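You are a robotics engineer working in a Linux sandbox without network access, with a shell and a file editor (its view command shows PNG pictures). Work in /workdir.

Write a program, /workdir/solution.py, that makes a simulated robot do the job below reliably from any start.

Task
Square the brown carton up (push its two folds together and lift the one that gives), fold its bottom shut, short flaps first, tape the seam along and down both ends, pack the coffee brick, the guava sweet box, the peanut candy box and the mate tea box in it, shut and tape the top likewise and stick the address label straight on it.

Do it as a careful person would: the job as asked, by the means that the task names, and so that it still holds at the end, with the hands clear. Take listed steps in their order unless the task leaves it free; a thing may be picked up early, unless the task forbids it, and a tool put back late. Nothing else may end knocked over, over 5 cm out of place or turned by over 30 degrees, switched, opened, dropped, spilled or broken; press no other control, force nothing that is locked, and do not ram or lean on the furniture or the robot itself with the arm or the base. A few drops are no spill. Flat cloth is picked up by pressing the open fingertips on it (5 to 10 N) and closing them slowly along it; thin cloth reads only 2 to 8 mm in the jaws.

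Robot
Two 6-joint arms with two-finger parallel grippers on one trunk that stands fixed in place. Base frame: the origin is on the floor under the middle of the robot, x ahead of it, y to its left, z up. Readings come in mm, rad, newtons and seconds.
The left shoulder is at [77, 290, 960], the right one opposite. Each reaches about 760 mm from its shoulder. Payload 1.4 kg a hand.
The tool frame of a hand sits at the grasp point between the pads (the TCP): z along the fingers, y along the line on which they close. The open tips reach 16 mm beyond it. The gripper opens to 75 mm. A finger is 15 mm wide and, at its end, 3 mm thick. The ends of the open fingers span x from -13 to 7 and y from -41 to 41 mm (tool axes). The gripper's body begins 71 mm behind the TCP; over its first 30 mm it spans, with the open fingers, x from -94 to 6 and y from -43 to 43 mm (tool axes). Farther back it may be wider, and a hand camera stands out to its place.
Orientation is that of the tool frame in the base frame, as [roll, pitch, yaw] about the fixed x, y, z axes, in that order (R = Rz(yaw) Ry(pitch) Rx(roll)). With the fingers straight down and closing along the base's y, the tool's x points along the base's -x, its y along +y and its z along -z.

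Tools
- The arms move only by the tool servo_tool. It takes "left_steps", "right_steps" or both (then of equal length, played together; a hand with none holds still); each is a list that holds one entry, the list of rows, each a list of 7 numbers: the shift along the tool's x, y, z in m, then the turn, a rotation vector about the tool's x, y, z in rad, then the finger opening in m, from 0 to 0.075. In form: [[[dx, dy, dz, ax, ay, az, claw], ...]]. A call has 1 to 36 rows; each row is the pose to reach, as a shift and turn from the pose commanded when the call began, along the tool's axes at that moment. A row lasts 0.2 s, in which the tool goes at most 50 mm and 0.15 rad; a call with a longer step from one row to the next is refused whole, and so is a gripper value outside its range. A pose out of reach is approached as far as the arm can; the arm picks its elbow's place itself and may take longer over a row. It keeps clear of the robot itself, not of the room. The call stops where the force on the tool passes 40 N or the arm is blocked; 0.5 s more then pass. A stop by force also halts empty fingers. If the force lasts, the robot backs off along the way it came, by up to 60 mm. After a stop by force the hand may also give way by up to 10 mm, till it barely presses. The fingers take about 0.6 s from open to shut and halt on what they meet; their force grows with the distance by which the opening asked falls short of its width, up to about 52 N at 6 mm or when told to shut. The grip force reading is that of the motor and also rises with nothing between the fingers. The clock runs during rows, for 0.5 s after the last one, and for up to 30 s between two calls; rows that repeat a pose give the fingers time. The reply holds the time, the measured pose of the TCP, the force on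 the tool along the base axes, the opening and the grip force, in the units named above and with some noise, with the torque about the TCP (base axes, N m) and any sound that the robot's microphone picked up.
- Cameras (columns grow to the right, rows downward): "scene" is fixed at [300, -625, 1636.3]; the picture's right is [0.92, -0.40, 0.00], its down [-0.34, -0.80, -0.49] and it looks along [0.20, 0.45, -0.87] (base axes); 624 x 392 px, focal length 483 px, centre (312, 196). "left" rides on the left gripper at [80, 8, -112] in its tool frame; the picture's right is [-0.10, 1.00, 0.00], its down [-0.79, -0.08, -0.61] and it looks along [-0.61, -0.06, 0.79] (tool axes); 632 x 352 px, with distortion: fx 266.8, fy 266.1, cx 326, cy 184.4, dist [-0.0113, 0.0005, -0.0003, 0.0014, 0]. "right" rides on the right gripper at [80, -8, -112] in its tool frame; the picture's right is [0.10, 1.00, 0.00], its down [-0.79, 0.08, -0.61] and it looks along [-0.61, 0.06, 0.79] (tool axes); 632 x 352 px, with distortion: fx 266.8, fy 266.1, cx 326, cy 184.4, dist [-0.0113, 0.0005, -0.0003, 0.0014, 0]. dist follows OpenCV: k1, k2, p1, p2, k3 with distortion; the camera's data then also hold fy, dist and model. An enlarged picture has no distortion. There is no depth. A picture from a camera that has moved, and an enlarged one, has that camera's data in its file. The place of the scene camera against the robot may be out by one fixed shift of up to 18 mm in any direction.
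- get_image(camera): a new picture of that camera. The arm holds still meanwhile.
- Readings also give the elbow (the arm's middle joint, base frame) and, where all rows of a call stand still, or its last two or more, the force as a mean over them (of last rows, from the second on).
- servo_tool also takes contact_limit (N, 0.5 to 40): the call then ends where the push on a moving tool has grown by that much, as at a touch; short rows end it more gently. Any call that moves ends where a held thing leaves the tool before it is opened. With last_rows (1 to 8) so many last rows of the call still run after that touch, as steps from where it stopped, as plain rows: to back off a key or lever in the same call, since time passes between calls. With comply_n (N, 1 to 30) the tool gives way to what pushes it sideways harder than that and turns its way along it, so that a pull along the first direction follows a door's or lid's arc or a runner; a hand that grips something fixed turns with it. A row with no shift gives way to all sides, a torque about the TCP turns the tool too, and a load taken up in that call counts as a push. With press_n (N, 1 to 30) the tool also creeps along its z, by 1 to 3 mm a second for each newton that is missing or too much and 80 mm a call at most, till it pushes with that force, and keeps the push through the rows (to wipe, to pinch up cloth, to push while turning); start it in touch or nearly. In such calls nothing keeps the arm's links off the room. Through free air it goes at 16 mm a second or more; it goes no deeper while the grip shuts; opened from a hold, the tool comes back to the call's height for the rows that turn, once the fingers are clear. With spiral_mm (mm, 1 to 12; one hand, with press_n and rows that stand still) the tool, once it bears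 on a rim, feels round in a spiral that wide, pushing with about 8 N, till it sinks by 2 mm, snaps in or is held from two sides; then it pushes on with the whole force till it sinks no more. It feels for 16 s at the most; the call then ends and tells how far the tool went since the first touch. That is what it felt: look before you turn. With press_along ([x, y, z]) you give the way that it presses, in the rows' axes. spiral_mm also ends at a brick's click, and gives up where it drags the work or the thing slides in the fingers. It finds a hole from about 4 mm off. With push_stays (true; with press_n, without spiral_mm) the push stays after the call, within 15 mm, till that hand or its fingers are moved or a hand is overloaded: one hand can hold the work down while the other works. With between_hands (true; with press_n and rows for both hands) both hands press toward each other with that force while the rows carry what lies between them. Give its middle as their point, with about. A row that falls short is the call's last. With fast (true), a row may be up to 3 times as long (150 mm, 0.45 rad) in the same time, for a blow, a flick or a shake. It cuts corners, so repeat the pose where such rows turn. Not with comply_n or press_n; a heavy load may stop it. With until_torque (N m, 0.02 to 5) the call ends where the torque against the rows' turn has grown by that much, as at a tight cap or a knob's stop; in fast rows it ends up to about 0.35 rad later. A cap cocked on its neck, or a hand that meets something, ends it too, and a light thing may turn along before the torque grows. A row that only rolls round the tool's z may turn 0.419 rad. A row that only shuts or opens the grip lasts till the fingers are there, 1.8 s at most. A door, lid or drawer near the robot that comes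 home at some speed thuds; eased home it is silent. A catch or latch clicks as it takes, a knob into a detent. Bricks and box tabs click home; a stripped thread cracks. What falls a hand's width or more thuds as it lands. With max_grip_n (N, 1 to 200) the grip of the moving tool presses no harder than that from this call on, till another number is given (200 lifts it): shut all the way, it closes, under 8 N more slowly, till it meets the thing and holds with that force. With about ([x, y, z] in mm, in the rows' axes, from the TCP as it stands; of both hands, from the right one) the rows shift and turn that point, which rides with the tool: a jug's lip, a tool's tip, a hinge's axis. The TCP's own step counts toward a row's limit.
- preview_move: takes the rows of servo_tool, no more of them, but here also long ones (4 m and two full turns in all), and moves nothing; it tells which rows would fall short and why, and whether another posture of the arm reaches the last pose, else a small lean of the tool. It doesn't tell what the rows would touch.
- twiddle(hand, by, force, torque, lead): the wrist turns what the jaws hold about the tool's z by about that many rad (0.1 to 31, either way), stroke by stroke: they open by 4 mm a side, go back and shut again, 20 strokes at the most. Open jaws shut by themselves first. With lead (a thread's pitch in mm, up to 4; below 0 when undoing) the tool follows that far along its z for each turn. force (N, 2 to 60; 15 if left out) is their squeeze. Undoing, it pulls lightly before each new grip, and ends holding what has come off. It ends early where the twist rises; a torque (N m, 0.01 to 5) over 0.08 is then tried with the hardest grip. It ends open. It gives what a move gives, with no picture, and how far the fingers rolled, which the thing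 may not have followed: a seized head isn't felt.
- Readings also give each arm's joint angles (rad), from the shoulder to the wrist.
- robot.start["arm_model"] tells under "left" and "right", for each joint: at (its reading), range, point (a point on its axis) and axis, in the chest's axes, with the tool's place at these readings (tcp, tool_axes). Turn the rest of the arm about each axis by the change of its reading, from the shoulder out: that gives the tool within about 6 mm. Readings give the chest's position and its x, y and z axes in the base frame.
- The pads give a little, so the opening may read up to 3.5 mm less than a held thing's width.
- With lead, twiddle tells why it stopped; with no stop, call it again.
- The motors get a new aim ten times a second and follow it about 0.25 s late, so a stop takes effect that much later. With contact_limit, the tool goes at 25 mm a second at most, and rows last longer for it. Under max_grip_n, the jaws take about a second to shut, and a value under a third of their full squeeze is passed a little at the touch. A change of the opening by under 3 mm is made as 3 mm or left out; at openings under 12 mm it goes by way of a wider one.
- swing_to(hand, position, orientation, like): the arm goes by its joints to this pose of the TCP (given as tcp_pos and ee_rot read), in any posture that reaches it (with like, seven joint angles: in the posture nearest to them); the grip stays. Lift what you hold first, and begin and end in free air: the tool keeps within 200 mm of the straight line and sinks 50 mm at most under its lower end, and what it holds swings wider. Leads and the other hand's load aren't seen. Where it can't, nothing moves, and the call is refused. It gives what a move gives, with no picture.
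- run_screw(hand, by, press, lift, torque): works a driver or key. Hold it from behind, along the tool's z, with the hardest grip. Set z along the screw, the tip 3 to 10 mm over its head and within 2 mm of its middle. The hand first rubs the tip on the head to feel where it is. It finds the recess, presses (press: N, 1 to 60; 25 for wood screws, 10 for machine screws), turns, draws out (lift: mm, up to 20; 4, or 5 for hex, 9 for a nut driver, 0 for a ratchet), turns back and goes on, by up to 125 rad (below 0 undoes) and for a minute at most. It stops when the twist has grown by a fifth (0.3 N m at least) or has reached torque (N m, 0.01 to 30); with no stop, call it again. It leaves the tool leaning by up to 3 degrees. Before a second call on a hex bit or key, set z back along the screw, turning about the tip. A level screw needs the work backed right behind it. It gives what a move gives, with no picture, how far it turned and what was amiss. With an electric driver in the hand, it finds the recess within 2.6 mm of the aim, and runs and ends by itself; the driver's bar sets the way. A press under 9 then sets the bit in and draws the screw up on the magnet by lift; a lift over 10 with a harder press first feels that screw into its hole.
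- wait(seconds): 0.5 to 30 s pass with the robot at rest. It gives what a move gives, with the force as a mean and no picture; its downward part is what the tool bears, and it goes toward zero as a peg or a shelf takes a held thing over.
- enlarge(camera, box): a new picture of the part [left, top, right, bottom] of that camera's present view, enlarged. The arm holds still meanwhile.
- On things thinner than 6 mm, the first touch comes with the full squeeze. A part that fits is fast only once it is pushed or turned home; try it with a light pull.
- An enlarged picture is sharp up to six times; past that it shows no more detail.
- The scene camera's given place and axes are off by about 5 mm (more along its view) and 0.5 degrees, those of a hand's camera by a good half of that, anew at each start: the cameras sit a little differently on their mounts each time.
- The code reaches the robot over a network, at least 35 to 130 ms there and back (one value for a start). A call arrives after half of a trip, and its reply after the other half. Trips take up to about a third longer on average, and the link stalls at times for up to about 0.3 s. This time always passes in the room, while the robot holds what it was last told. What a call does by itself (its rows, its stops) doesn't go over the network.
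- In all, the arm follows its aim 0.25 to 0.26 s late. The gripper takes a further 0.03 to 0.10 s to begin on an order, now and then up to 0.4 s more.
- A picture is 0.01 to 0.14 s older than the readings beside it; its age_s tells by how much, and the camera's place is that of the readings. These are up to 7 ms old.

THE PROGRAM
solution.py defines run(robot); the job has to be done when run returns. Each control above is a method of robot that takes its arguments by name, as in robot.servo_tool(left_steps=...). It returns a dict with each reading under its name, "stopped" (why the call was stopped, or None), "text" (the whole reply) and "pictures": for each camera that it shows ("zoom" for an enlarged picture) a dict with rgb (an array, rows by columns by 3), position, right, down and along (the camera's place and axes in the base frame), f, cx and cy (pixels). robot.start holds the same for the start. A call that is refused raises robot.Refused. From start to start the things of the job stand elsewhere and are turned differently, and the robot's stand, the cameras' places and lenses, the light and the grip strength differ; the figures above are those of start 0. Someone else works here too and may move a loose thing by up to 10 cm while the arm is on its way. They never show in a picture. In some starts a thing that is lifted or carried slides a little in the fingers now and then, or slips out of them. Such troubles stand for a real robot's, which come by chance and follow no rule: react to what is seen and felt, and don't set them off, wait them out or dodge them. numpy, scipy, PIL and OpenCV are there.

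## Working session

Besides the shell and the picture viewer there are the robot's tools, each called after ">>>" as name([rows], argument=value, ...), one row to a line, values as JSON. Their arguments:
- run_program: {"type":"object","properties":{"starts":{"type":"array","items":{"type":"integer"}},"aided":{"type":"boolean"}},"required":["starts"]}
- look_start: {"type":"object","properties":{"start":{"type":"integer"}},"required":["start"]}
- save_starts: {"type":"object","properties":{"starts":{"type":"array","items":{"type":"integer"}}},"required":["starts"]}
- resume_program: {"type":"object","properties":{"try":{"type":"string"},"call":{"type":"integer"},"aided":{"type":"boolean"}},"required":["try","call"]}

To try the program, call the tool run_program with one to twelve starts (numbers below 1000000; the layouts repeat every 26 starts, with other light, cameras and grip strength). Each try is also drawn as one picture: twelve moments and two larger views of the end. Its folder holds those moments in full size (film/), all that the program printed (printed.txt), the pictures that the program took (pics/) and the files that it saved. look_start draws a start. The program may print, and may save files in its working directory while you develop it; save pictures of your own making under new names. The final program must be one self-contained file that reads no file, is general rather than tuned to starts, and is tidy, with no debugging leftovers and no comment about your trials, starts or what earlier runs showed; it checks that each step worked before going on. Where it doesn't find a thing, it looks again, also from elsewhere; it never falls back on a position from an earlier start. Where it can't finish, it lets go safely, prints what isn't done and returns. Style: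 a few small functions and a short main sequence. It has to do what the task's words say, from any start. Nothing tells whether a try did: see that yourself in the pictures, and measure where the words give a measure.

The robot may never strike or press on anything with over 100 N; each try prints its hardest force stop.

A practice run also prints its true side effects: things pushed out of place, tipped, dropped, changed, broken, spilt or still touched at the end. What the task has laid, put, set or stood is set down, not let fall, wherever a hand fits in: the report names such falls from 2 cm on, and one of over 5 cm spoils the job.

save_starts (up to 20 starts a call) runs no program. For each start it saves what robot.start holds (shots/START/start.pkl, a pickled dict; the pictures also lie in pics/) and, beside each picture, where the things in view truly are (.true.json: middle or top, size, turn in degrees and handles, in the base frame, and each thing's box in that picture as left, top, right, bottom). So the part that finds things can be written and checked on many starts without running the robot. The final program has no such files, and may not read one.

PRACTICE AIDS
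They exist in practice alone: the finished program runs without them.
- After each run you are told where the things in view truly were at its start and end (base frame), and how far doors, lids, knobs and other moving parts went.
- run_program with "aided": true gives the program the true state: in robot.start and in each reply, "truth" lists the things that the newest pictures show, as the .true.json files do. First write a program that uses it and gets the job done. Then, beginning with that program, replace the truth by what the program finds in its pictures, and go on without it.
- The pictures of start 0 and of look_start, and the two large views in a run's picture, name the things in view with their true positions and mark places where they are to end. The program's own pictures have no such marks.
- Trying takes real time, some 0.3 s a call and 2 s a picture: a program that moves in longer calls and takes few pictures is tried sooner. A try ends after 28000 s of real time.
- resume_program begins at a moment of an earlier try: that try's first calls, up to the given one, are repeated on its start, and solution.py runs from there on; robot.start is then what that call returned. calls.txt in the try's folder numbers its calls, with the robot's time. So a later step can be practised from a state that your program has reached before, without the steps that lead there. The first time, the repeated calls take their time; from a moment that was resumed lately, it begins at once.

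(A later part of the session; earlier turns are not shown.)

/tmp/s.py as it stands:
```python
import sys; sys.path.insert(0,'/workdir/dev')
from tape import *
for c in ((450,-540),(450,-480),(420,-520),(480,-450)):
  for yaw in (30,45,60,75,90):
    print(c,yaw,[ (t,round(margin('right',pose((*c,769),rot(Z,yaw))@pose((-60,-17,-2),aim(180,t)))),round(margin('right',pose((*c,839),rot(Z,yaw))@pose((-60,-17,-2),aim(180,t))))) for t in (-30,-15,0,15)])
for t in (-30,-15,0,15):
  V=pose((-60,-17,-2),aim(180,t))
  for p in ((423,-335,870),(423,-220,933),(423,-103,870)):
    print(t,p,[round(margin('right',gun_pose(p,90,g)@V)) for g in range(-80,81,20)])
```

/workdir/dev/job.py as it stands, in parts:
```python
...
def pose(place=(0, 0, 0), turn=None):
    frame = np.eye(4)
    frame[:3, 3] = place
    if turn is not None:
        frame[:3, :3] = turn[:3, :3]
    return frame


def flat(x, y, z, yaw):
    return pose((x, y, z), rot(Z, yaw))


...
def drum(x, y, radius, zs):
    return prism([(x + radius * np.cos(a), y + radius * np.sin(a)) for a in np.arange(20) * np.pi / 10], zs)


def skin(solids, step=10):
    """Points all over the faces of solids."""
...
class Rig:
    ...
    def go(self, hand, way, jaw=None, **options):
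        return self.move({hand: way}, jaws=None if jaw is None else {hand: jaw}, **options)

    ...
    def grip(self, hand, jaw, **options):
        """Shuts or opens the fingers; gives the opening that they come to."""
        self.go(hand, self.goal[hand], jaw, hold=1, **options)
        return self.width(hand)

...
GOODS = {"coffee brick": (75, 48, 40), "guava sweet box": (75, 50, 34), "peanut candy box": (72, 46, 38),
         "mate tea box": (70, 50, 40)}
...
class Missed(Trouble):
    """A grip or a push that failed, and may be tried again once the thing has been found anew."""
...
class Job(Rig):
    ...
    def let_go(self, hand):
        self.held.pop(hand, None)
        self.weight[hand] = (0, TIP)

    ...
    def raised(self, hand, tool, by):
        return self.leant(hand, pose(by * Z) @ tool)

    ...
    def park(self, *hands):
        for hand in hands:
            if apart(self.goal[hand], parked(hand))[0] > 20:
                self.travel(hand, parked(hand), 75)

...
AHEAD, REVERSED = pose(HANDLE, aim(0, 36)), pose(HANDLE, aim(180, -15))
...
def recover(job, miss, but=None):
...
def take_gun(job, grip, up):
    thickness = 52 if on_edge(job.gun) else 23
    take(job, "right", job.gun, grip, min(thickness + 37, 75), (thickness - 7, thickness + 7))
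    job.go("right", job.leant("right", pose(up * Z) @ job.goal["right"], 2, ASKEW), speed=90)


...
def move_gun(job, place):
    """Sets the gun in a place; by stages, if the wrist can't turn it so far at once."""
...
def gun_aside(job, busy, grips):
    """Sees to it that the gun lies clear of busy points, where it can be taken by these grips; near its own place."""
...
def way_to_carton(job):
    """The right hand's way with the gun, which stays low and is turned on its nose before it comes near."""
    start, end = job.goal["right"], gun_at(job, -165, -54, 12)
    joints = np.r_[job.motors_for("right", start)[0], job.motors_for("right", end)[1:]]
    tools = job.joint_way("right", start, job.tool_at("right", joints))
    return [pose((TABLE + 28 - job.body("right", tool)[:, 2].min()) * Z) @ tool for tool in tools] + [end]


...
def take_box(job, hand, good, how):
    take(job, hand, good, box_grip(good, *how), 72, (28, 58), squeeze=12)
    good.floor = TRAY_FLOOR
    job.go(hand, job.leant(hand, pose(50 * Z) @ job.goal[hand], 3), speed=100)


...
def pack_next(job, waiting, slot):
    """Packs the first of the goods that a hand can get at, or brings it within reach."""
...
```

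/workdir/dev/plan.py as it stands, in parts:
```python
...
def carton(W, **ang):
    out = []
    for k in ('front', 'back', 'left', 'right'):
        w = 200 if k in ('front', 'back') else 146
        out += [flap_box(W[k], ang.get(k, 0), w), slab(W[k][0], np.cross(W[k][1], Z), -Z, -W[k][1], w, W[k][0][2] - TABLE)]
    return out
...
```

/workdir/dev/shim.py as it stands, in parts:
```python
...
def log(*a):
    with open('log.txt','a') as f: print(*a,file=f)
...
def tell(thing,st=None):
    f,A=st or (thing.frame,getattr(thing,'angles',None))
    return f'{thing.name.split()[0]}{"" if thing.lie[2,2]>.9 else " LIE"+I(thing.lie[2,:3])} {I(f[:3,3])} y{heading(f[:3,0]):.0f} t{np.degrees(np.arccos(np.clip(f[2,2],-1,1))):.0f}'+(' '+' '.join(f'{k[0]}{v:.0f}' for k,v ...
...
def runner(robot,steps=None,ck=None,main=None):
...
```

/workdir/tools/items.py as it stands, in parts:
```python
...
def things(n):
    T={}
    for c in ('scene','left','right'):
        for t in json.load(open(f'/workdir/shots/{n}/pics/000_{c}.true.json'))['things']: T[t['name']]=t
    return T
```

>>> resume_program(try="108_start67", call=556, aided=true)

```text
start 67: the program ran to its end; ended at 1420 s after 52 calls; force stops 0; side effects: none; picture: runs/115_start67/film.png
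truly, at the start (base frame, mm): brown carton middle [434.0, -167.0, 742.0], turned -65.0 degrees; coffee brick middle [369.0, 164.0, 764.0], turned -95.0 degrees; brown carton inside top [394.0, -186.0, 818.0], turned -65.0 degrees; guava sweet box middle [357.0, 65.0, 761.0], turned -100.0 degrees; peanut candy box middle [454.0, 153.0, 763.0], turned -98.0 degrees; mate tea box middle [442.0, 54.0, 764.0], turned -94.0 degrees; address label middle [560.0, 72.0, 815.0], turned -83.0 degrees; brown carton left bottom flap middle [347.0, -180.0, 748.0], turned to 0.0 degrees (shut 90.0, open 0.0); brown carton front bottom flap middle [354.0, -205.0, 742.0], turned to 0.0 degrees (shut 90.0, open 0.0); brown carton left wall middle [423.0, -144.0, 748.0], turned to 2.0 degrees (shut 90.0, open 0.0); pantry tray middle [406.0, 109.0, 746.0], turned -97.0 degrees; brown carton left top flap middle [500.0, -108.0, 748.0], turned to 0.0 degrees (shut 90.0, open 0.0); brown carton front top flap middle [515.0, -129.0, 742.0], turned to 0.0 degrees (shut 90.0, open 0.0); brown carton back bottom flap middle [417.0, -340.0, 751.0], turned to 0.0 degrees (shut 90.0, open 0.0); brown carton back wall middle [498.0, -303.0, 751.0], turned to 178.0 degrees (shut 90.0, open 0.0); brown carton right bottom flap middle [431.0, -362.0, 744.0], turned to -0.0 degrees (shut 90.0, open 0.0)
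truly, at the end (base frame, mm): brown carton middle [482.0, -171.0, 792.0], turned -49.0 degrees; coffee brick middle [485.0, -225.0, 767.0], turned -56.0 degrees; guava sweet box middle [428.0, -162.0, 764.0], turned 130.0 degrees; mate tea box middle [375.0, -198.0, 767.0], turned 128.0 degrees; address label middle [560.0, 72.0, 815.0], turned -83.0 degrees; red tape gun middle [462.0, -577.0, 769.0], turned 44.0 degrees; brown carton back top flap middle [385.0, -255.0, 872.0], turned to 40.7 degrees (shut 90.0, open 0.0); brown carton right top flap middle [466.0, -269.0, 842.0], turned to 86.4 degrees (shut 90.0, open 0.0); brown carton right wall middle [491.0, -298.0, 792.0], turned to 89.6 degrees (shut 90.0, open 0.0); brown carton back wall middle [366.0, -271.0, 792.0], turned to 90.4 degrees (shut 90.0, open 0.0); brown carton back bottom flap middle [395.0, -246.0, 742.0], turned to 90.0 degrees (shut 90.0, open 0.0)
truly, parts that move: brown carton left bottom flap turns from 90 (shut) to 0 (open) degrees: 0 at the start, 0 to 90 on the way, 89.7 at the end; brown carton front bottom flap turns from 90 (shut) to 0 (open) degrees: 0 at the start, 0 to 90.3 on the way, 90 at the end; brown carton left wall turns from 90 (shut) to 0 (open) degrees: 2 at the start, 2 to 89.6 on the way, 89.6 at the end; brown carton left top flap turns from 90 (shut) to 0 (open) degrees: 0 at the start, -3.2 to 111.4 on the way, 85.9 at the end; brown carton front top flap turns from 90 (shut) to 0 (open) degrees: 0 at the start, -12 to 83.2 on the way, 35.8 at the end; brown carton back bottom flap turns from 90 (shut) to 0 (open) degrees: 0 at the start, 0 to 90.3 on the way, 90 at the end; brown carton back wall turns from 90 (shut) to 0 (open) degrees: 178 at the start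, 90.4 to 178 on the way, 90.4 at the end; brown carton right bottom flap turns from 90 (shut) to 0 (open) degrees: -0 at the start, -0 to 90 on the way, 89.7 at the end
```

```bash
cd /workdir && for r in 113 114 115; do python3 tools/s.py $r | cut -c1-300; done
```

```text
== 113_start64 
 [416 t=1392] L27  mate (503,-5,744) y83 t0 e(-1,-8,-6) y7 q34 ; 
 [419 t=1398] L28  carton (430,-212,794) y-85 t0 n0 r0 f0 l0 c90 e(0,-1,2) q29 ; 
  L29@423 t.mat mate (488,-12,744) y75 t0 e(-16,-15,-6) q29  
  L30@426 t.mat mate (488,-13,744) y76 t0 e(-16,-16,-6) q29  
  L31@440 bn mate (423,1,744) y138 t0 e(8,-25,-44) q28  
  L32@445 t.mat mate (417,46,744) y128 t0 e(0,18,-44) y-6 q31  <mate tea box is no longer where it was.> 
  L33@452 R.mat mate (438,13,744) y176 t0 e(7,-20,-28) y29 q20  
  L34@457 t.mat mate (438,43,744) y109 t0 e(7,10,-28) y-38 q28  <mate tea box is no longer where it was.> 
  L35@464 R.mat mate (435,3,744) y153 t0 e(4,-30,-28) y6 q21  
  L36@469 t.mat mate (419,35,744) y148 t0 e(-13,2,-28) q31  <mate tea box is no longer where it was.> 
  L37@476 R.mat mate (438,6,744) y154 t0 e(6,-27,-28) y8 q22  <fingers didn't get hold of the mate tea box.> R.mat 
 real 199 s, sim 1566 s, 491 calls ;
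== 114_start67 
 [337 t=783] L28  NOT SEEN tape LIE(0,-1,0) (563,-662,740) y120 t0 q10 ; 
 [340 t=797] L29  tape (566,-627,740) y179 t0 e(3,35,0) y59 q23 ; 
 [342 t=805] L30  tape (556,-662,740) y120 t0 e(-7,0,0) q37 ; mg mg mg mg t.tap mg 
 real 145 s, sim 896 s, 383 calls ;
== 115_start67 
 [560 t=1305] L53  NOT SEEN tape LIE(0,-1,0) (563,-662,740) y120 t0 q10 ; 
 [563 t=1318] L54  tape (566,-629,740) y174 t0 e(3,33,0) y54 q22 ; 
 [565 t=1327] L55  tape (555,-662,740) y120 t0 e(-8,0,0) q37 ; mg mg mg mg t.tap mg 
 real 139 s, sim 1420 s, 608 calls ;
```

```bash
cd /workdir && rm -rf runs/113_* runs/114_* runs/115_*; cat > dev/stress.py <<'E'
import sys; sys.path.insert(0,'/workdir/dev')
from shim import *
import job as J
OPT.update(truth=False,gun=False)
def gun(g):
    rng=np.random.default_rng(int(g.gun.frame[0,3]*10))
    flat_frame=g.carton.frame
    for k in range(4):
        J.gun_aside(g,[skin([drum(430,-216,245,(740,760))])],[AHEAD,REVERSED]); log('| drop',k)
        try:
            J.take_gun(g,REVERSED,30)
            flat_frame=g.carton.frame; g.carton.frame=flat(430,-236,792+74*(k%2),-48)
            way=J.way_to_carton(g); g.carton.frame=flat_frame
            n=len(way)-1-int(rng.integers(0,len(way)//2))
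            g.go('right',way[:n],speed=220); g.let_go('right'); g.grip('right',50)
            raise Missed('dropped at %d of %d'%(n,len(way)),g.gun)
        except Missed as e: J.recover(g,e)
        log('  lies',tell(g.gun))
    J.move_gun(g,g.gun_home)
def box(g):
    rng=np.random.default_rng(int(g.gun.frame[0,3]*10)); goods=[g.things[n] for n in GOODS]
    def drop(g,good,how,slot):
        g.park('left'); J.take_box(g,'right',good,how); g.go('right',g.raised('right',pose((*rng.uniform(-25,45,2),0))@g.goal['right'],rng.uniform(60,170))); g.let_go('right'); g.grip('right',70)
        goods.append(goods.pop(0))
        raise Missed('dropped '+good.name[:3],good)
    J.put_in=drop
    for k in range(14):
        try: J.pack_next(g,goods[:1],None)
        except Missed as e: J.recover(g,e)
def run(robot): runner(robot,[0],None,gun if int(robot.start['left_tcp_pos'][0]*10)%2==PAR else box)
PAR=0
E
sed -e 's/gun if int.*else box/gun/' dev/stress.py > solution.py
```

```text
(no output)
```

>>> run_program(starts=[15,12,3], aided=true)

```text
start 15: the program ran to its end; ended at 786 s after 339 calls; force stops 0; side effects: none; picture: runs/116_start15/film.png
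truly, at the start (base frame, mm): brown carton middle [434.0, -167.0, 742.0], turned -65.0 degrees; coffee brick middle [369.0, 164.0, 764.0], turned -95.0 degrees; brown carton inside top [394.0, -186.0, 818.0], turned -65.0 degrees; guava sweet box middle [357.0, 65.0, 761.0], turned -100.0 degrees; peanut candy box middle [454.0, 153.0, 763.0], turned -98.0 degrees; mate tea box middle [442.0, 54.0, 764.0], turned -94.0 degrees; address label middle [560.0, 72.0, 815.0], turned -83.0 degrees; pantry tray middle [406.0, 109.0, 746.0], turned -97.0 degrees; brown carton left bottom flap middle [347.0, -180.0, 748.0], turned to 0.0 degrees (shut 90.0, open 0.0); brown carton front bottom flap middle [354.0, -205.0, 742.0], turned to 0.0 degrees (shut 90.0, open 0.0); brown carton left wall middle [423.0, -144.0, 748.0], turned to 2.0 degrees (shut 90.0, open 0.0); brown carton left top flap middle [500.0, -108.0, 748.0], turned to 0.0 degrees (shut 90.0, open 0.0); label feeder middle [593.0, 75.0, 777.0], turned -83.0 degrees; brown carton front top flap middle [515.0, -129.0, 742.0], turned to 0.0 degrees (shut 90.0, open 0.0); brown carton back bottom flap middle [417.0, -340.0, 751.0], turned to 0.0 degrees (shut 90.0, open 0.0); brown carton back wall middle [498.0, -303.0, 751.0], turned to 178.0 degrees (shut 90.0, open 0.0)
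truly, at the end (base frame, mm): brown carton middle [440.0, -153.0, 742.0], turned -70.0 degrees; coffee brick middle [369.0, 164.0, 764.0], turned -95.0 degrees; brown carton inside top [398.0, -168.0, 819.0], turned -70.0 degrees; guava sweet box middle [357.0, 65.0, 761.0], turned -100.0 degrees; peanut candy box middle [454.0, 153.0, 763.0], turned -98.0 degrees; mate tea box middle [442.0, 54.0, 764.0], turned -94.0 degrees; address label middle [560.0, 72.0, 815.0], turned -83.0 degrees; red tape gun middle [495.0, -523.0, 769.0], turned 4.0 degrees; brown carton right bottom flap middle [419.0, -346.0, 744.0], turned to 0.0 degrees (shut 90.0, open 0.0); brown carton back bottom flap middle [407.0, -324.0, 751.0], turned to 0.1 degrees (shut 90.0, open 0.0); brown carton right wall middle [499.0, -318.0, 744.0], turned to 2.0 degrees (shut 90.0, open 0.0); brown carton back wall middle [490.0, -294.0, 751.0], turned to 178.0 degrees (shut 90.0, open 0.0); brown carton right top flap middle [579.0, -289.0, 744.0], turned to 0.0 degrees (shut 90.0, open 0.0); brown carton back top flap middle [574.0, -265.0, 751.0], turned to 0.0 degrees (shut 90.0, open 0.0)
truly, parts that move: brown carton left bottom flap turns from 90 (shut) to 0 (open) degrees: 0 at the start, 0 to 0 on the way, 0 at the end; brown carton front bottom flap turns from 90 (shut) to 0 (open) degrees: 0 at the start, 0 to 0 on the way, -0 at the end; brown carton left wall turns from 90 (shut) to 0 (open) degrees: 2 at the start, 2 to 2 on the way, 2 at the end; brown carton left top flap turns from 90 (shut) to 0 (open) degrees: 0 at the start, 0 to 0 on the way, 0 at the end; brown carton front top flap turns from 90 (shut) to 0 (open) degrees: 0 at the start, 0 to 0 on the way, -0 at the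 end; brown carton back bottom flap turns from 90 (shut) to 0 (open) degrees: 0 at the start, 0 to 0.1 on the way, 0.1 at the end; brown carton back wall turns from 90 (shut) to 0 (open) degrees: 178 at the start, 178 to 178 on the way, 178 at the end; brown carton right bottom flap turns from 90 (shut) to 0 (open) degrees: -0 at the start, -0 to -0 on the way, 0 at the end
Once more, as dropped at 16 of 24.
Once more, as the tape gun is no longer where it was.
Once more, as dropped at 21 of 24.
Once more, as the tape gun is no longer where it was.
Once more, as dropped at 19 of 24.
Once more, as the tape gun is no longer where it was.
Once more, as dropped at 22 of 24.

start 12: the program ran to its end; ended at 745 s after 349 calls; force stops 0; side effects: none; picture: runs/116_start12/film.png
truly, at the start (base frame, mm): brown carton middle [474.0, -240.0, 742.0], turned -76.0 degrees; coffee brick middle [414.0, 108.0, 764.0], turned -88.0 degrees; brown carton inside top [430.0, -251.0, 818.0], turned -76.0 degrees; guava sweet box middle [414.0, 8.0, 761.0], turned -93.0 degrees; peanut candy box middle [500.0, 108.0, 763.0], turned -91.0 degrees; mate tea box middle [500.0, 8.0, 764.0], turned -87.0 degrees; address label middle [608.0, 33.0, 815.0], turned -85.0 degrees; brown carton left bottom flap middle [385.0, -237.0, 748.0], turned to 0.0 degrees (shut 90.0, open 0.0); brown carton front bottom flap middle [387.0, -262.0, 742.0], turned to 0.0 degrees (shut 90.0, open 0.0); brown carton left wall middle [467.0, -216.0, 748.0], turned to 2.0 degrees (shut 90.0, open 0.0); brown carton back bottom flap middle [424.0, -407.0, 751.0], turned to 0.0 degrees (shut 90.0, open 0.0); brown carton left top flap middle [550.0, -195.0, 748.0], turned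 to 0.0 degrees (shut 90.0, open 0.0); brown carton back wall middle [510.0, -386.0, 751.0], turned to 178.0 degrees (shut 90.0, open 0.0); brown carton front top flap middle [560.0, -218.0, 742.0], turned to 0.0 degrees (shut 90.0, open 0.0); brown carton back top flap middle [597.0, -364.0, 751.0], turned to 0.0 degrees (shut 90.0, open 0.0); pantry tray middle [457.0, 58.0, 746.0], turned -90.0 degrees
truly, at the end (base frame, mm): brown carton middle [485.0, -191.0, 742.0], turned -83.0 degrees; coffee brick middle [414.0, 108.0, 764.0], turned -88.0 degrees; brown carton inside top [441.0, -196.0, 818.0], turned -83.0 degrees; guava sweet box middle [414.0, 8.0, 761.0], turned -93.0 degrees; peanut candy box middle [500.0, 108.0, 763.0], turned -91.0 degrees; mate tea box middle [500.0, 8.0, 764.0], turned -87.0 degrees; address label middle [608.0, 33.0, 815.0], turned -85.0 degrees; red tape gun middle [513.0, -581.0, 769.0], turned 2.0 degrees; brown carton right bottom flap middle [423.0, -375.0, 744.0], turned to 0.1 degrees (shut 90.0, open 0.0); brown carton back bottom flap middle [416.0, -351.0, 751.0], turned to 0.3 degrees (shut 90.0, open 0.0); brown carton right wall middle [507.0, -365.0, 744.0], turned to 2.0 degrees (shut 90.0, open 0.0); brown carton back wall middle [504.0, -339.0, 751.0], turned to 178.0 degrees (shut 90.0, open 0.0); brown carton right top flap middle [592.0, -354.0, 744.0], turned to 0.1 degrees (shut 90.0, open 0.0); brown carton back top flap middle [592.0, -328.0, 751.0], turned to 0.2 degrees (shut 90.0, open 0.0)
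truly, parts that move: brown carton left bottom flap turns from 90 (shut) to 0 (open) degrees: 0 at the start, -0.1 to 0.1 on the way, 0.1 at the end; brown carton front bottom flap turns from 90 (shut) to 0 (open) degrees: 0 at the start, -0.1 to 0.4 on the way, 0.3 at the end; brown carton left wall turns from 90 (shut) to 0 (open) degrees: 2 at the start, 2 to 2 on the way, 2 at the end; brown carton back bottom flap turns from 90 (shut) to 0 (open) degrees: 0 at the start, 0 to 0.5 on the way, 0.3 at the end; brown carton left top flap turns from 90 (shut) to 0 (open) degrees: 0 at the start, 0 to 0.3 on the way, 0.3 at the end; brown carton back wall turns from 90 (shut) to 0 (open) degrees: 178 at the start, 178 to 178 on the way, 178 at the end; brown carton front top flap turns from 90 (shut) to 0 (open) degrees: 0 at the start, -0.1 to 0 on the way, -0 at the end; brown carton back top flap turns from 90 (shut) to 0 (open) degrees: 0 at the start, 0 to 0.2 on the way, 0.2 at the end
Once more, as dropped at 13 of 24.
Once more, as dropped at 20 of 24.
Once more, as the tape gun is no longer where it was.
Once more, as dropped at 17 of 24.
Once more, as the tape gun is no longer where it was.
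Once more, as dropped at 21 of 24.
Once more, as the tape gun is no longer where it was.

start 3: the program ran to its end; ended at 705 s after 323 calls; force stops 0; side effects: none; picture: runs/116_start3/film.png
truly, at the start (base frame, mm): brown carton middle [510.0, -150.0, 742.0], turned -90.0 degrees; coffee brick middle [400.0, 189.0, 764.0], turned -79.0 degrees; brown carton inside top [465.0, -150.0, 818.0], turned -90.0 degrees; guava sweet box middle [417.0, 90.0, 761.0], turned -84.0 degrees; peanut candy box middle [485.0, 203.0, 763.0], turned -82.0 degrees; mate tea box middle [502.0, 105.0, 764.0], turned -78.0 degrees; address label middle [622.0, 100.0, 815.0], turned -90.0 degrees; pantry tray middle [451.0, 147.0, 746.0], turned -81.0 degrees; brown carton left bottom flap middle [425.0, -125.0, 748.0], turned to 0.0 degrees (shut 90.0, open 0.0); brown carton front bottom flap middle [421.0, -150.0, 742.0], turned to 0.0 degrees (shut 90.0, open 0.0); brown carton back bottom flap middle [421.0, -300.0, 751.0], turned to 0.0 degrees (shut 90.0, open 0.0); brown carton right bottom flap middle [425.0, -325.0, 744.0], turned to -0.0 degrees (shut 90.0, open 0.0); brown carton left wall middle [510.0, -125.0, 748.0], turned to 2.0 degrees (shut 90.0, open 0.0); brown carton back wall middle [510.0, -300.0, 751.0], turned to 178.0 degrees (shut 90.0, open 0.0); label feeder middle [655.0, 100.0, 777.0], turned -90.0 degrees; brown carton right wall middle [510.0, -325.0, 744.0], turned to 2.0 degrees (shut 90.0, open 0.0)
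truly, at the end (base frame, mm): brown carton middle [514.0, -131.0, 742.0], turned -92.0 degrees; coffee brick middle [400.0, 189.0, 764.0], turned -79.0 degrees; brown carton inside top [469.0, -129.0, 818.0], turned -92.0 degrees; guava sweet box middle [417.0, 90.0, 761.0], turned -84.0 degrees; peanut candy box middle [485.0, 203.0, 763.0], turned -82.0 degrees; mate tea box middle [502.0, 105.0, 764.0], turned -78.0 degrees; address label middle [622.0, 100.0, 815.0], turned -90.0 degrees; red tape gun middle [538.0, -495.0, 769.0], turned -2.0 degrees; brown carton right bottom flap middle [423.0, -303.0, 744.0], turned to 0.0 degrees (shut 90.0, open 0.0); brown carton right wall middle [508.0, -306.0, 744.0], turned to 2.0 degrees (shut 90.0, open 0.0); brown carton back bottom flap middle [420.0, -278.0, 751.0], turned to 0.4 degrees (shut 90.0, open 0.0); brown carton back wall middle [509.0, -281.0, 751.0], turned to 178.0 degrees (shut 90.0, open 0.0); brown carton right top flap middle [593.0, -309.0, 744.0], turned to 0.0 degrees (shut 90.0, open 0.0); brown carton back top flap middle [598.0, -284.0, 751.0], turned to 0.1 degrees (shut 90.0, open 0.0)
truly, parts that move: brown carton left bottom flap turns from 90 (shut) to 0 (open) degrees: 0 at the start, 0 to 0.2 on the way, 0.2 at the end; brown carton front bottom flap turns from 90 (shut) to 0 (open) degrees: 0 at the start, 0 to 0 on the way, 0 at the end; brown carton back bottom flap turns from 90 (shut) to 0 (open) degrees: 0 at the start, 0 to 0.4 on the way, 0.4 at the end; brown carton right bottom flap turns from 90 (shut) to 0 (open) degrees: -0 at the start, -0 to 0.1 on the way, 0 at the end; brown carton left wall turns from 90 (shut) to 0 (open) degrees: 2 at the start, 2 to 2 on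 the way, 2 at the end; brown carton back wall turns from 90 (shut) to 0 (open) degrees: 178 at the start, 178 to 178 on the way, 178 at the end; brown carton right wall turns from 90 (shut) to 0 (open) degrees: 2 at the start, 2 to 2 on the way, 2 at the end; brown carton left top flap turns from 90 (shut) to 0 (open) degrees: 0 at the start, 0 to 0 on the way, 0 at the end
Once more, as the tape gun slipped out of the fingers.
Once more, as dropped at 18 of 24.
Once more, as dropped at 16 of 24.
Once more, as the tape gun slipped out of the fingers.
Once more, as dropped at 18 of 24.
```

```bash
cd /workdir && python3 tools/s.py 116 | cut -c1-300; sed -e 's/gun if int.*else box/box/' dev/stress.py > solution.py
```

```text
== 116_start12 |0@67 t.tap mg 
 | drop 0 ; t.tap <Once more, as dropped at 13 of 24.> R.tap R.tap 
 lies tape (565,-563,740) y111 t0 ; mg mg t.tap mg 
 | drop 1 ; t.tap <Once more, as dropped at 20 of 24.> 
  L11@146 R.tap tape LIE(0,-1,0) (484,-669,740) y100 t0 e(6,-7,0) y11 q22  R.tap 
 lies tape LIE(0,-1,0) (485,-669,740) y101 t0 ; 
  L13@152 t.NOT NOT SEEN tape LIE(0,-1,0) (482,-676,740) y99 t0 q14  <tape gun is no longer where it was.> right_gun right_gun right_gun t.tap mg 
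 | drop 2 ; t.tap <Once more, as dropped at 17 of 24.> 
  L20@210 R.tap tape LIE(0,-1,0) (481,-676,740) y99 t0 e(6,-7,0) y11 q22  R.tap 
 lies tape LIE(0,-1,0) (481,-677,740) y99 t0 ; 
  L22@216 t.NOT NOT SEEN tape LIE(0,-1,0) (478,-683,740) y99 t0 q14  <tape gun is no longer where it was.> right_gun right_gun right_gun t.tap mg 
 | drop 3 ; t.tap <Once more, as dropped at 21 of 24.> 
  L29@274 R.tap tape LIE(0,-1,0) (490,-702,740) y98 t0 e(7,-7,0) y11 q21  R.tap 
 lies tape LIE(0,-1,0) (489,-702,740) y97 t0 ; right_gun right_gun 
  L33@292 t.NOT NOT SEEN tape LIE(0,-1,0) (427,-673,740) y98 t0 q17  <tape gun is no longer where it was.> right_gun right_gun right_gun t.tap mg t.tap mg 
 real 987 s, sim 745 s, 349 calls ;
== 116_start15 |0@67 t.tap mg 
 | drop 0 ; t.tap <Once more, as dropped at 16 of 24.> 
  L4@96 R.NOT NOT SEEN tape (506,-675,740) y99 t0 q14  
  L5@99 R.tap tape LIE(0,-1,0) (506,-687,740) y108 t0 e(0,-12,0) y10 q21  !recover r-1 j6 
  L6@102 R.tap tape LIE(0,-1,0) (510,-686,740) y109 t0 e(-2,1,0) q20  
 lies tape LIE(0,-1,0) (510,-686,740) y109 t0 ; 
  L7@105 t.NOT NOT SEEN tape LIE(0,-1,0) (512,-687,740) y109 t0 q15  <tape gun is no longer where it was.> right_gun right_gun right_gun t.tap mg 
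 | drop 1 ; t.tap <Once more, as dropped at 21 of 24.> 
  L14@162 R.NOT NOT SEEN tape (484,-675,740) y87 t0 q15  
  L15@165 R.NOT NOT SEEN tape (484,-675,740) y87 t0 q14  
  L16@168 R.tap tape LIE(0,-1,0) (485,-685,740) y98 t0 e(1,-10,0) y11 q26  
  L17@171 R.tap tape LIE(0,-1,0) (484,-688,740) y98 t0 e(-3,1,0) q22  
 lies tape LIE(0,-1,0) (484,-688,740) y98 t0 ; 
  L18@174 t.NOT NOT SEEN tape LIE(0,-1,0) (487,-689,740) y97 t0 q16  <tape gun is no longer where it was.> right_gun right_gun right_gun t.tap mg 
 | drop 2 ; t.tap <Once more, as dropped at 19 of 24.> 
  L25@231 R.tap tape LIE(0,-1,0) (504,-673,740) y104 t0 e(1,-12,0) y10 q21  R.tap 
 lies tape LIE(0,-1,0) (504,-672,740) y105 t0 ; 
  L27@237 t.NOT NOT SEEN tape LIE(0,-1,0) (508,-674,740) y104 t0 q17  <tape gun is no longer where it was.> right_gun right_gun right_gun t.tap mg 
 | drop 3 ; t.tap <Once more, as dropped at 22 of 24.> 
  L34@295 R.tap tape LIE(-1,-1,0) (472,-530,740) y102 t0 e(-5,24,0) y10 q30  R.tap 
 lies tape LIE(-1,-1,0) (472,-531,740) y102 t0 ; t.tap right_gun right_gun t.tap mg 
 real 1020 s, sim 786 s, 339 calls ;
== 116_start3 |0@67 t.tap mg 
 | drop 0 ; t.tap 
 # 91  stopped in row 17 (right hand): the held thing left the tool; the commanded pose is now the measured one ; <tape gun slipped out of the fingers.> R.tap R.tap 
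 lies tape (563,-531,740) y129 t0 ; mg mg t.tap mg 
 | drop 1 ; t.tap <Once more, as dropped at 18 of 24.> 
  L11@143 R.tap tape LIE(-1,-1,0) (485,-537,740) y111 t0 e(-8,29,0) y12 q24  
  L12@147 R.NOT NOT SEEN tape LIE(-1,-1,0) (487,-543,740) y109 t0 q16  R.tap 
 lies tape LIE(-1,-1,0) (485,-539,740) y110 t0 ; t.tap right_gun right_gun t.tap mg 
 | drop 2 ; t.tap <Once more, as dropped at 16 of 24.> 
  L20@202 R.tap tape LIE(-1,-1,0) (484,-536,740) y109 t0 e(-9,27,0) y12 q23  
  L21@206 R.NOT NOT SEEN tape LIE(-1,-1,0) (487,-541,740) y108 t0 q16  R.tap 
 lies tape LIE(-1,-1,0) (486,-537,740) y109 t0 ; t.tap right_gun right_gun t.tap 
 # 238 put_down><genexpr>:1096 stopped in row 9 (right hand): the held thing left the tool; the commanded pose is now the measured one ; <tape gun slipped out of the fingers.> mg mg t.tap mg 
 | drop 3 ; t.tap <Once more, as dropped at 18 of 24.> 
  L32@278 R.tap tape LIE(-1,-1,0) (474,-527,740) y111 t0 e(-9,26,0) y11 q21  
  L33@282 R.NOT NOT SEEN tape LIE(-1,-1,0) (476,-531,740) y110 t0 q14  R.tap 
 lies tape LIE(-1,-1,0) (475,-528,740) y111 t0 ; t.tap right_gun right_gun t.tap mg 
 real 898 s, sim 705 s, 323 calls ;
```

>>> run_program(starts=[12,5,22], aided=true)

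```text
start 12: the program ran to its end; ended at 476 s after 209 calls; force stops 0; side effects: wj coffee was dropped, not set down; wj guava was dropped, not set down; coffee brick was let fall 19 cm into its place; guava sweet box was let fall 18 cm into its place; picture: runs/117_start12/film.png
truly, at the start (base frame, mm): brown carton middle [474.0, -240.0, 742.0], turned -76.0 degrees; coffee brick middle [414.0, 108.0, 764.0], turned -88.0 degrees; brown carton inside top [430.0, -251.0, 818.0], turned -76.0 degrees; guava sweet box middle [414.0, 8.0, 761.0], turned -93.0 degrees; peanut candy box middle [500.0, 108.0, 763.0], turned -91.0 degrees; mate tea box middle [500.0, 8.0, 764.0], turned -87.0 degrees; address label middle [608.0, 33.0, 815.0], turned -85.0 degrees; brown carton left bottom flap middle [385.0, -237.0, 748.0], turned to 0.0 degrees (shut 90.0, open 0.0); brown carton front bottom flap middle [387.0, -262.0, 742.0], turned to 0.0 degrees (shut 90.0, open 0.0); brown carton left wall middle [467.0, -216.0, 748.0], turned to 2.0 degrees (shut 90.0, open 0.0); brown carton back bottom flap middle [424.0, -407.0, 751.0], turned to 0.0 degrees (shut 90.0, open 0.0); brown carton left top flap middle [550.0, -195.0, 748.0], turned to 0.0 degrees (shut 90.0, open 0.0); brown carton back wall middle [510.0, -386.0, 751.0], turned to 178.0 degrees (shut 90.0, open 0.0); brown carton front top flap middle [560.0, -218.0, 742.0], turned to 0.0 degrees (shut 90.0, open 0.0); brown carton back top flap middle [597.0, -364.0, 751.0], turned to 0.0 degrees (shut 90.0, open 0.0); pantry tray middle [457.0, 58.0, 746.0], turned -90.0 degrees
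truly, at the end (base frame, mm): brown carton middle [474.0, -240.0, 742.0], turned -76.0 degrees; coffee brick middle [406.0, -95.0, 760.0], turned -175.0 degrees; brown carton inside top [430.0, -251.0, 818.0], turned -76.0 degrees; guava sweet box middle [411.0, 26.0, 761.0], turned -87.0 degrees; peanut candy box middle [457.0, 65.0, 763.0], turned -88.0 degrees; mate tea box middle [476.0, -14.0, 764.0], turned -86.0 degrees; address label middle [608.0, 33.0, 815.0], turned -85.0 degrees; pantry tray middle [432.0, 35.0, 746.0], turned -89.0 degrees; label feeder middle [641.0, 36.0, 777.0], turned -85.0 degrees; brown carton back bottom flap middle [424.0, -407.0, 751.0], turned to 0.0 degrees (shut 90.0, open 0.0); brown carton right bottom flap middle [434.0, -431.0, 744.0], turned to -0.0 degrees (shut 90.0, open 0.0); brown carton front bottom flap middle [387.0, -262.0, 742.0], turned to 0.0 degrees (shut 90.0, open 0.0); brown carton left bottom flap middle [385.0, -237.0, 748.0], turned to 0.0 degrees (shut 90.0, open 0.0); brown carton left top flap middle [550.0, -195.0, 748.0], turned to 0.0 degrees (shut 90.0, open 0.0); brown carton left wall middle [467.0, -216.0, 748.0], turned to 2.0 degrees (shut 90.0, open 0.0); brown carton back wall middle [510.0, -386.0, 751.0], turned to 178.0 degrees (shut 90.0, open 0.0)
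truly, parts that move: brown carton left bottom flap turns from 90 (shut) to 0 (open) degrees: 0 at the start, 0 to 0 on the way, 0 at the end; brown carton front bottom flap turns from 90 (shut) to 0 (open) degrees: 0 at the start, 0 to 0 on the way, 0 at the end; brown carton left wall turns from 90 (shut) to 0 (open) degrees: 2 at the start, 2 to 2 on the way, 2 at the end; brown carton back bottom flap turns from 90 (shut) to 0 (open) degrees: 0 at the start, 0 to 0 on the way, 0 at the end; brown carton left top flap turns from 90 (shut) to 0 (open) degrees: 0 at the start, 0 to 0 on the way, 0 at the end; brown carton back wall turns from 90 (shut) to 0 (open) degrees: 178 at the start, 178 to 178 on the way, 178 at the end; brown carton front top flap turns from 90 (shut) to 0 (open) degrees: 0 at the start, 0 to 0 on the way, 0 at the end; brown carton back top flap turns from 90 (shut) to 0 (open) degrees: 0 at the start, 0 to 0 on the way, 0 at the end
Once more, as dropped cof.
Once more, as dropped gua.

start 5: the program ran to its end; ended at 596 s after 308 calls; force stops 0; side effects: wj peanut was dropped, not set down; wj coffee was dropped, not set down; wj guava was dropped, not set down; wj mate was dropped, not set down; coffee brick was let fall 20 cm into its place; guava sweet box was let fall 14 cm into its place; picture: runs/117_start5/film.png
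truly, at the start (base frame, mm): coffee brick middle [322.0, 60.0, 764.0], turned -88.0 degrees; brown carton inside top [383.0, -222.0, 818.0], turned -88.0 degrees; guava sweet box middle [322.0, -40.0, 761.0], turned -93.0 degrees; peanut candy box middle [408.0, 60.0, 763.0], turned -91.0 degrees; mate tea box middle [408.0, -40.0, 764.0], turned -87.0 degrees; address label middle [522.0, 0.0, 815.0], turned -90.0 degrees; brown carton left bottom flap middle [342.0, -198.0, 748.0], turned to 0.0 degrees (shut 90.0, open 0.0); brown carton front bottom flap middle [339.0, -224.0, 742.0], turned to 0.0 degrees (shut 90.0, open 0.0); brown carton left wall middle [427.0, -195.0, 748.0], turned to 2.0 degrees (shut 90.0, open 0.0); brown carton back bottom flap middle [344.0, -373.0, 751.0], turned to 0.0 degrees (shut 90.0, open 0.0); brown carton back wall middle [433.0, -370.0, 751.0], turned to 178.0 degrees (shut 90.0, open 0.0); brown carton left top flap middle [512.0, -192.0, 748.0], turned to 0.0 degrees (shut 90.0, open 0.0); brown carton front top flap middle [516.0, -217.0, 742.0], turned to 0.0 degrees (shut 90.0, open 0.0); brown carton right bottom flap middle [349.0, -398.0, 744.0], turned to -0.0 degrees (shut 90.0, open 0.0); brown carton right wall middle [434.0, -396.0, 744.0], turned to 2.0 degrees (shut 90.0, open 0.0); brown carton back top flap middle [522.0, -367.0, 751.0], turned to 0.0 degrees (shut 90.0, open 0.0)
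truly, at the end (base frame, mm): brown carton middle [428.0, -220.0, 742.0], turned -88.0 degrees; coffee brick middle [327.0, 124.0, 773.0], turned -83.0 degrees; brown carton inside top [383.0, -222.0, 818.0], turned -88.0 degrees; guava sweet box middle [338.0, 13.0, 787.0], turned -54.0 degrees; peanut candy box middle [396.0, 54.0, 763.0], turned -91.0 degrees; mate tea box middle [409.0, -32.0, 764.0], turned -75.0 degrees; address label middle [522.0, 0.0, 815.0], turned -90.0 degrees; pantry tray middle [365.0, 11.0, 746.0], turned -90.0 degrees; label feeder middle [555.0, 0.0, 777.0], turned -90.0 degrees; brown carton right bottom flap middle [349.0, -398.0, 744.0], turned to -0.0 degrees (shut 90.0, open 0.0); brown carton back bottom flap middle [344.0, -373.0, 751.0], turned to 0.0 degrees (shut 90.0, open 0.0); brown carton right wall middle [434.0, -396.0, 744.0], turned to 2.0 degrees (shut 90.0, open 0.0); brown carton back wall middle [433.0, -370.0, 751.0], turned to 178.0 degrees (shut 90.0, open 0.0); red tape gun middle [439.0, -600.0, 769.0], turned 0.0 degrees; brown carton front bottom flap middle [339.0, -224.0, 742.0], turned to 0.0 degrees (shut 90.0, open 0.0); brown carton left wall middle [427.0, -195.0, 748.0], turned to 2.0 degrees (shut 90.0, open 0.0)
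truly, parts that move: brown carton left bottom flap turns from 90 (shut) to 0 (open) degrees: 0 at the start, 0 to 0 on the way, 0 at the end; brown carton front bottom flap turns from 90 (shut) to 0 (open) degrees: 0 at the start, 0 to 0 on the way, 0 at the end; brown carton left wall turns from 90 (shut) to 0 (open) degrees: 2 at the start, 2 to 2 on the way, 2 at the end; brown carton back bottom flap turns from 90 (shut) to 0 (open) degrees: 0 at the start, 0 to 0 on the way, 0 at the end; brown carton back wall turns from 90 (shut) to 0 (open) degrees: 178 at the start, 178 to 178 on the way, 178 at the end; brown carton left top flap turns from 90 (shut) to 0 (open) degrees: 0 at the start, 0 to 0 on the way, 0 at the end; brown carton front top flap turns from 90 (shut) to 0 (open) degrees: 0 at the start, 0 to 0 on the way, 0 at the end; brown carton right bottom flap turns from 90 (shut) to 0 (open) degrees: -0 at the start, -0 to -0 on the way, -0 at the end
Once more, as dropped cof.
Once more, as dropped gua.
Once more, as dropped pea.
Once more, as dropped mat.
Once more, as dropped cof.
Once more, as dropped gua.
Once more, as dropped pea.
Once more, as dropped mat.
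Once more, as dropped cof.
Once more, as dropped gua.

start 22: the program ran to its end; ended at 605 s after 330 calls; force stops 0; side effects: wj coffee was dropped, not set down; wj peanut was dropped, not set down; wj guava was dropped, not set down; wj mate was dropped, not set down; coffee brick was let fall 18 cm into its place; guava sweet box was let fall 17 cm into its place; picture: runs/117_start22/film.png
truly, at the start (base frame, mm): brown carton middle [535.0, -241.0, 742.0], turned -89.0 degrees; coffee brick middle [412.0, -51.0, 764.0], turned 12.0 degrees; brown carton inside top [491.0, -242.0, 818.0], turned -89.0 degrees; guava sweet box middle [511.0, -34.0, 761.0], turned 7.0 degrees; peanut candy box middle [397.0, 34.0, 763.0], turned 9.0 degrees; mate tea box middle [496.0, 51.0, 764.0], turned 13.0 degrees; address label middle [615.0, -17.0, 815.0], turned -93.0 degrees; brown carton front bottom flap middle [446.0, -242.0, 742.0], turned to 0.0 degrees (shut 90.0, open 0.0); brown carton left bottom flap middle [450.0, -217.0, 748.0], turned to 0.0 degrees (shut 90.0, open 0.0); brown carton back bottom flap middle [449.0, -392.0, 751.0], turned to 0.0 degrees (shut 90.0, open 0.0); brown carton left wall middle [535.0, -216.0, 748.0], turned to 2.0 degrees (shut 90.0, open 0.0); brown carton back wall middle [538.0, -391.0, 751.0], turned to 178.0 degrees (shut 90.0, open 0.0); brown carton left top flap middle [620.0, -214.0, 748.0], turned to 0.0 degrees (shut 90.0, open 0.0); brown carton front top flap middle [624.0, -239.0, 742.0], turned to 0.0 degrees (shut 90.0, open 0.0); brown carton back top flap middle [627.0, -389.0, 751.0], turned to 0.0 degrees (shut 90.0, open 0.0); pantry tray middle [454.0, 0.0, 746.0],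 turned 10.0 degrees
truly, at the end (base frame, mm): brown carton middle [535.0, -241.0, 742.0], turned -89.0 degrees; coffee brick middle [457.0, -49.0, 764.0], turned 7.0 degrees; brown carton inside top [491.0, -242.0, 818.0], turned -89.0 degrees; guava sweet box middle [354.0, 130.0, 757.0], turned 9.0 degrees; peanut candy box middle [426.0, 134.0, 763.0], turned 66.0 degrees; mate tea box middle [425.0, -2.0, 769.0], turned 16.0 degrees; address label middle [615.0, -17.0, 815.0], turned -93.0 degrees; pantry tray middle [480.0, -18.0, 746.0], turned 10.0 degrees; label feeder middle [648.0, -19.0, 777.0], turned -93.0 degrees; brown carton left bottom flap middle [450.0, -217.0, 748.0], turned to 0.0 degrees (shut 90.0, open 0.0); brown carton left wall middle [535.0, -216.0, 748.0], turned to 2.0 degrees (shut 90.0, open 0.0); brown carton front bottom flap middle [446.0, -242.0, 742.0], turned to 0.0 degrees (shut 90.0, open 0.0); brown carton left top flap middle [620.0, -214.0, 748.0], turned to 0.0 degrees (shut 90.0, open 0.0); brown carton front top flap middle [624.0, -239.0, 742.0], turned to 0.0 degrees (shut 90.0, open 0.0); brown carton back bottom flap middle [449.0, -392.0, 751.0], turned to 0.0 degrees (shut 90.0, open 0.0); brown carton right bottom flap middle [453.0, -417.0, 744.0], turned to -0.0 degrees (shut 90.0, open 0.0)
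truly, parts that move: brown carton front bottom flap turns from 90 (shut) to 0 (open) degrees: 0 at the start, 0 to 0 on the way, 0 at the end; brown carton left bottom flap turns from 90 (shut) to 0 (open) degrees: 0 at the start, 0 to 0 on the way, 0 at the end; brown carton back bottom flap turns from 90 (shut) to 0 (open) degrees: 0 at the start, 0 to 0 on the way, 0 at the end; brown carton left wall turns from 90 (shut) to 0 (open) degrees: 2 at the start, 2 to 2 on the way, 2 at the end; brown carton back wall turns from 90 (shut) to 0 (open) degrees: 178 at the start, 178 to 178 on the way, 178 at the end; brown carton left top flap turns from 90 (shut) to 0 (open) degrees: 0 at the start, 0 to 0 on the way, 0 at the end; brown carton front top flap turns from 90 (shut) to 0 (open) degrees: 0 at the start, 0 to 0 on the way, 0 at the end; brown carton back top flap turns from 90 (shut) to 0 (open) degrees: 0 at the start, 0 to 0 on the way, 0 at the end
Once more, as dropped cof.
Once more, as dropped gua.
Once more, as the fingers didn't get hold of the peanut candy box.
Once more, as the fingers didn't get hold of the peanut candy box.
Once more, as dropped pea.
Once more, as dropped mat.
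Once more, as the fingers didn't get hold of the coffee brick.
Once more, as the fingers didn't get hold of the coffee brick.
Once more, as the fingers didn't get hold of the coffee brick.
Once more, as the fingers didn't get hold of the coffee brick.
Once more, as the fingers didn't get hold of the coffee brick.
```

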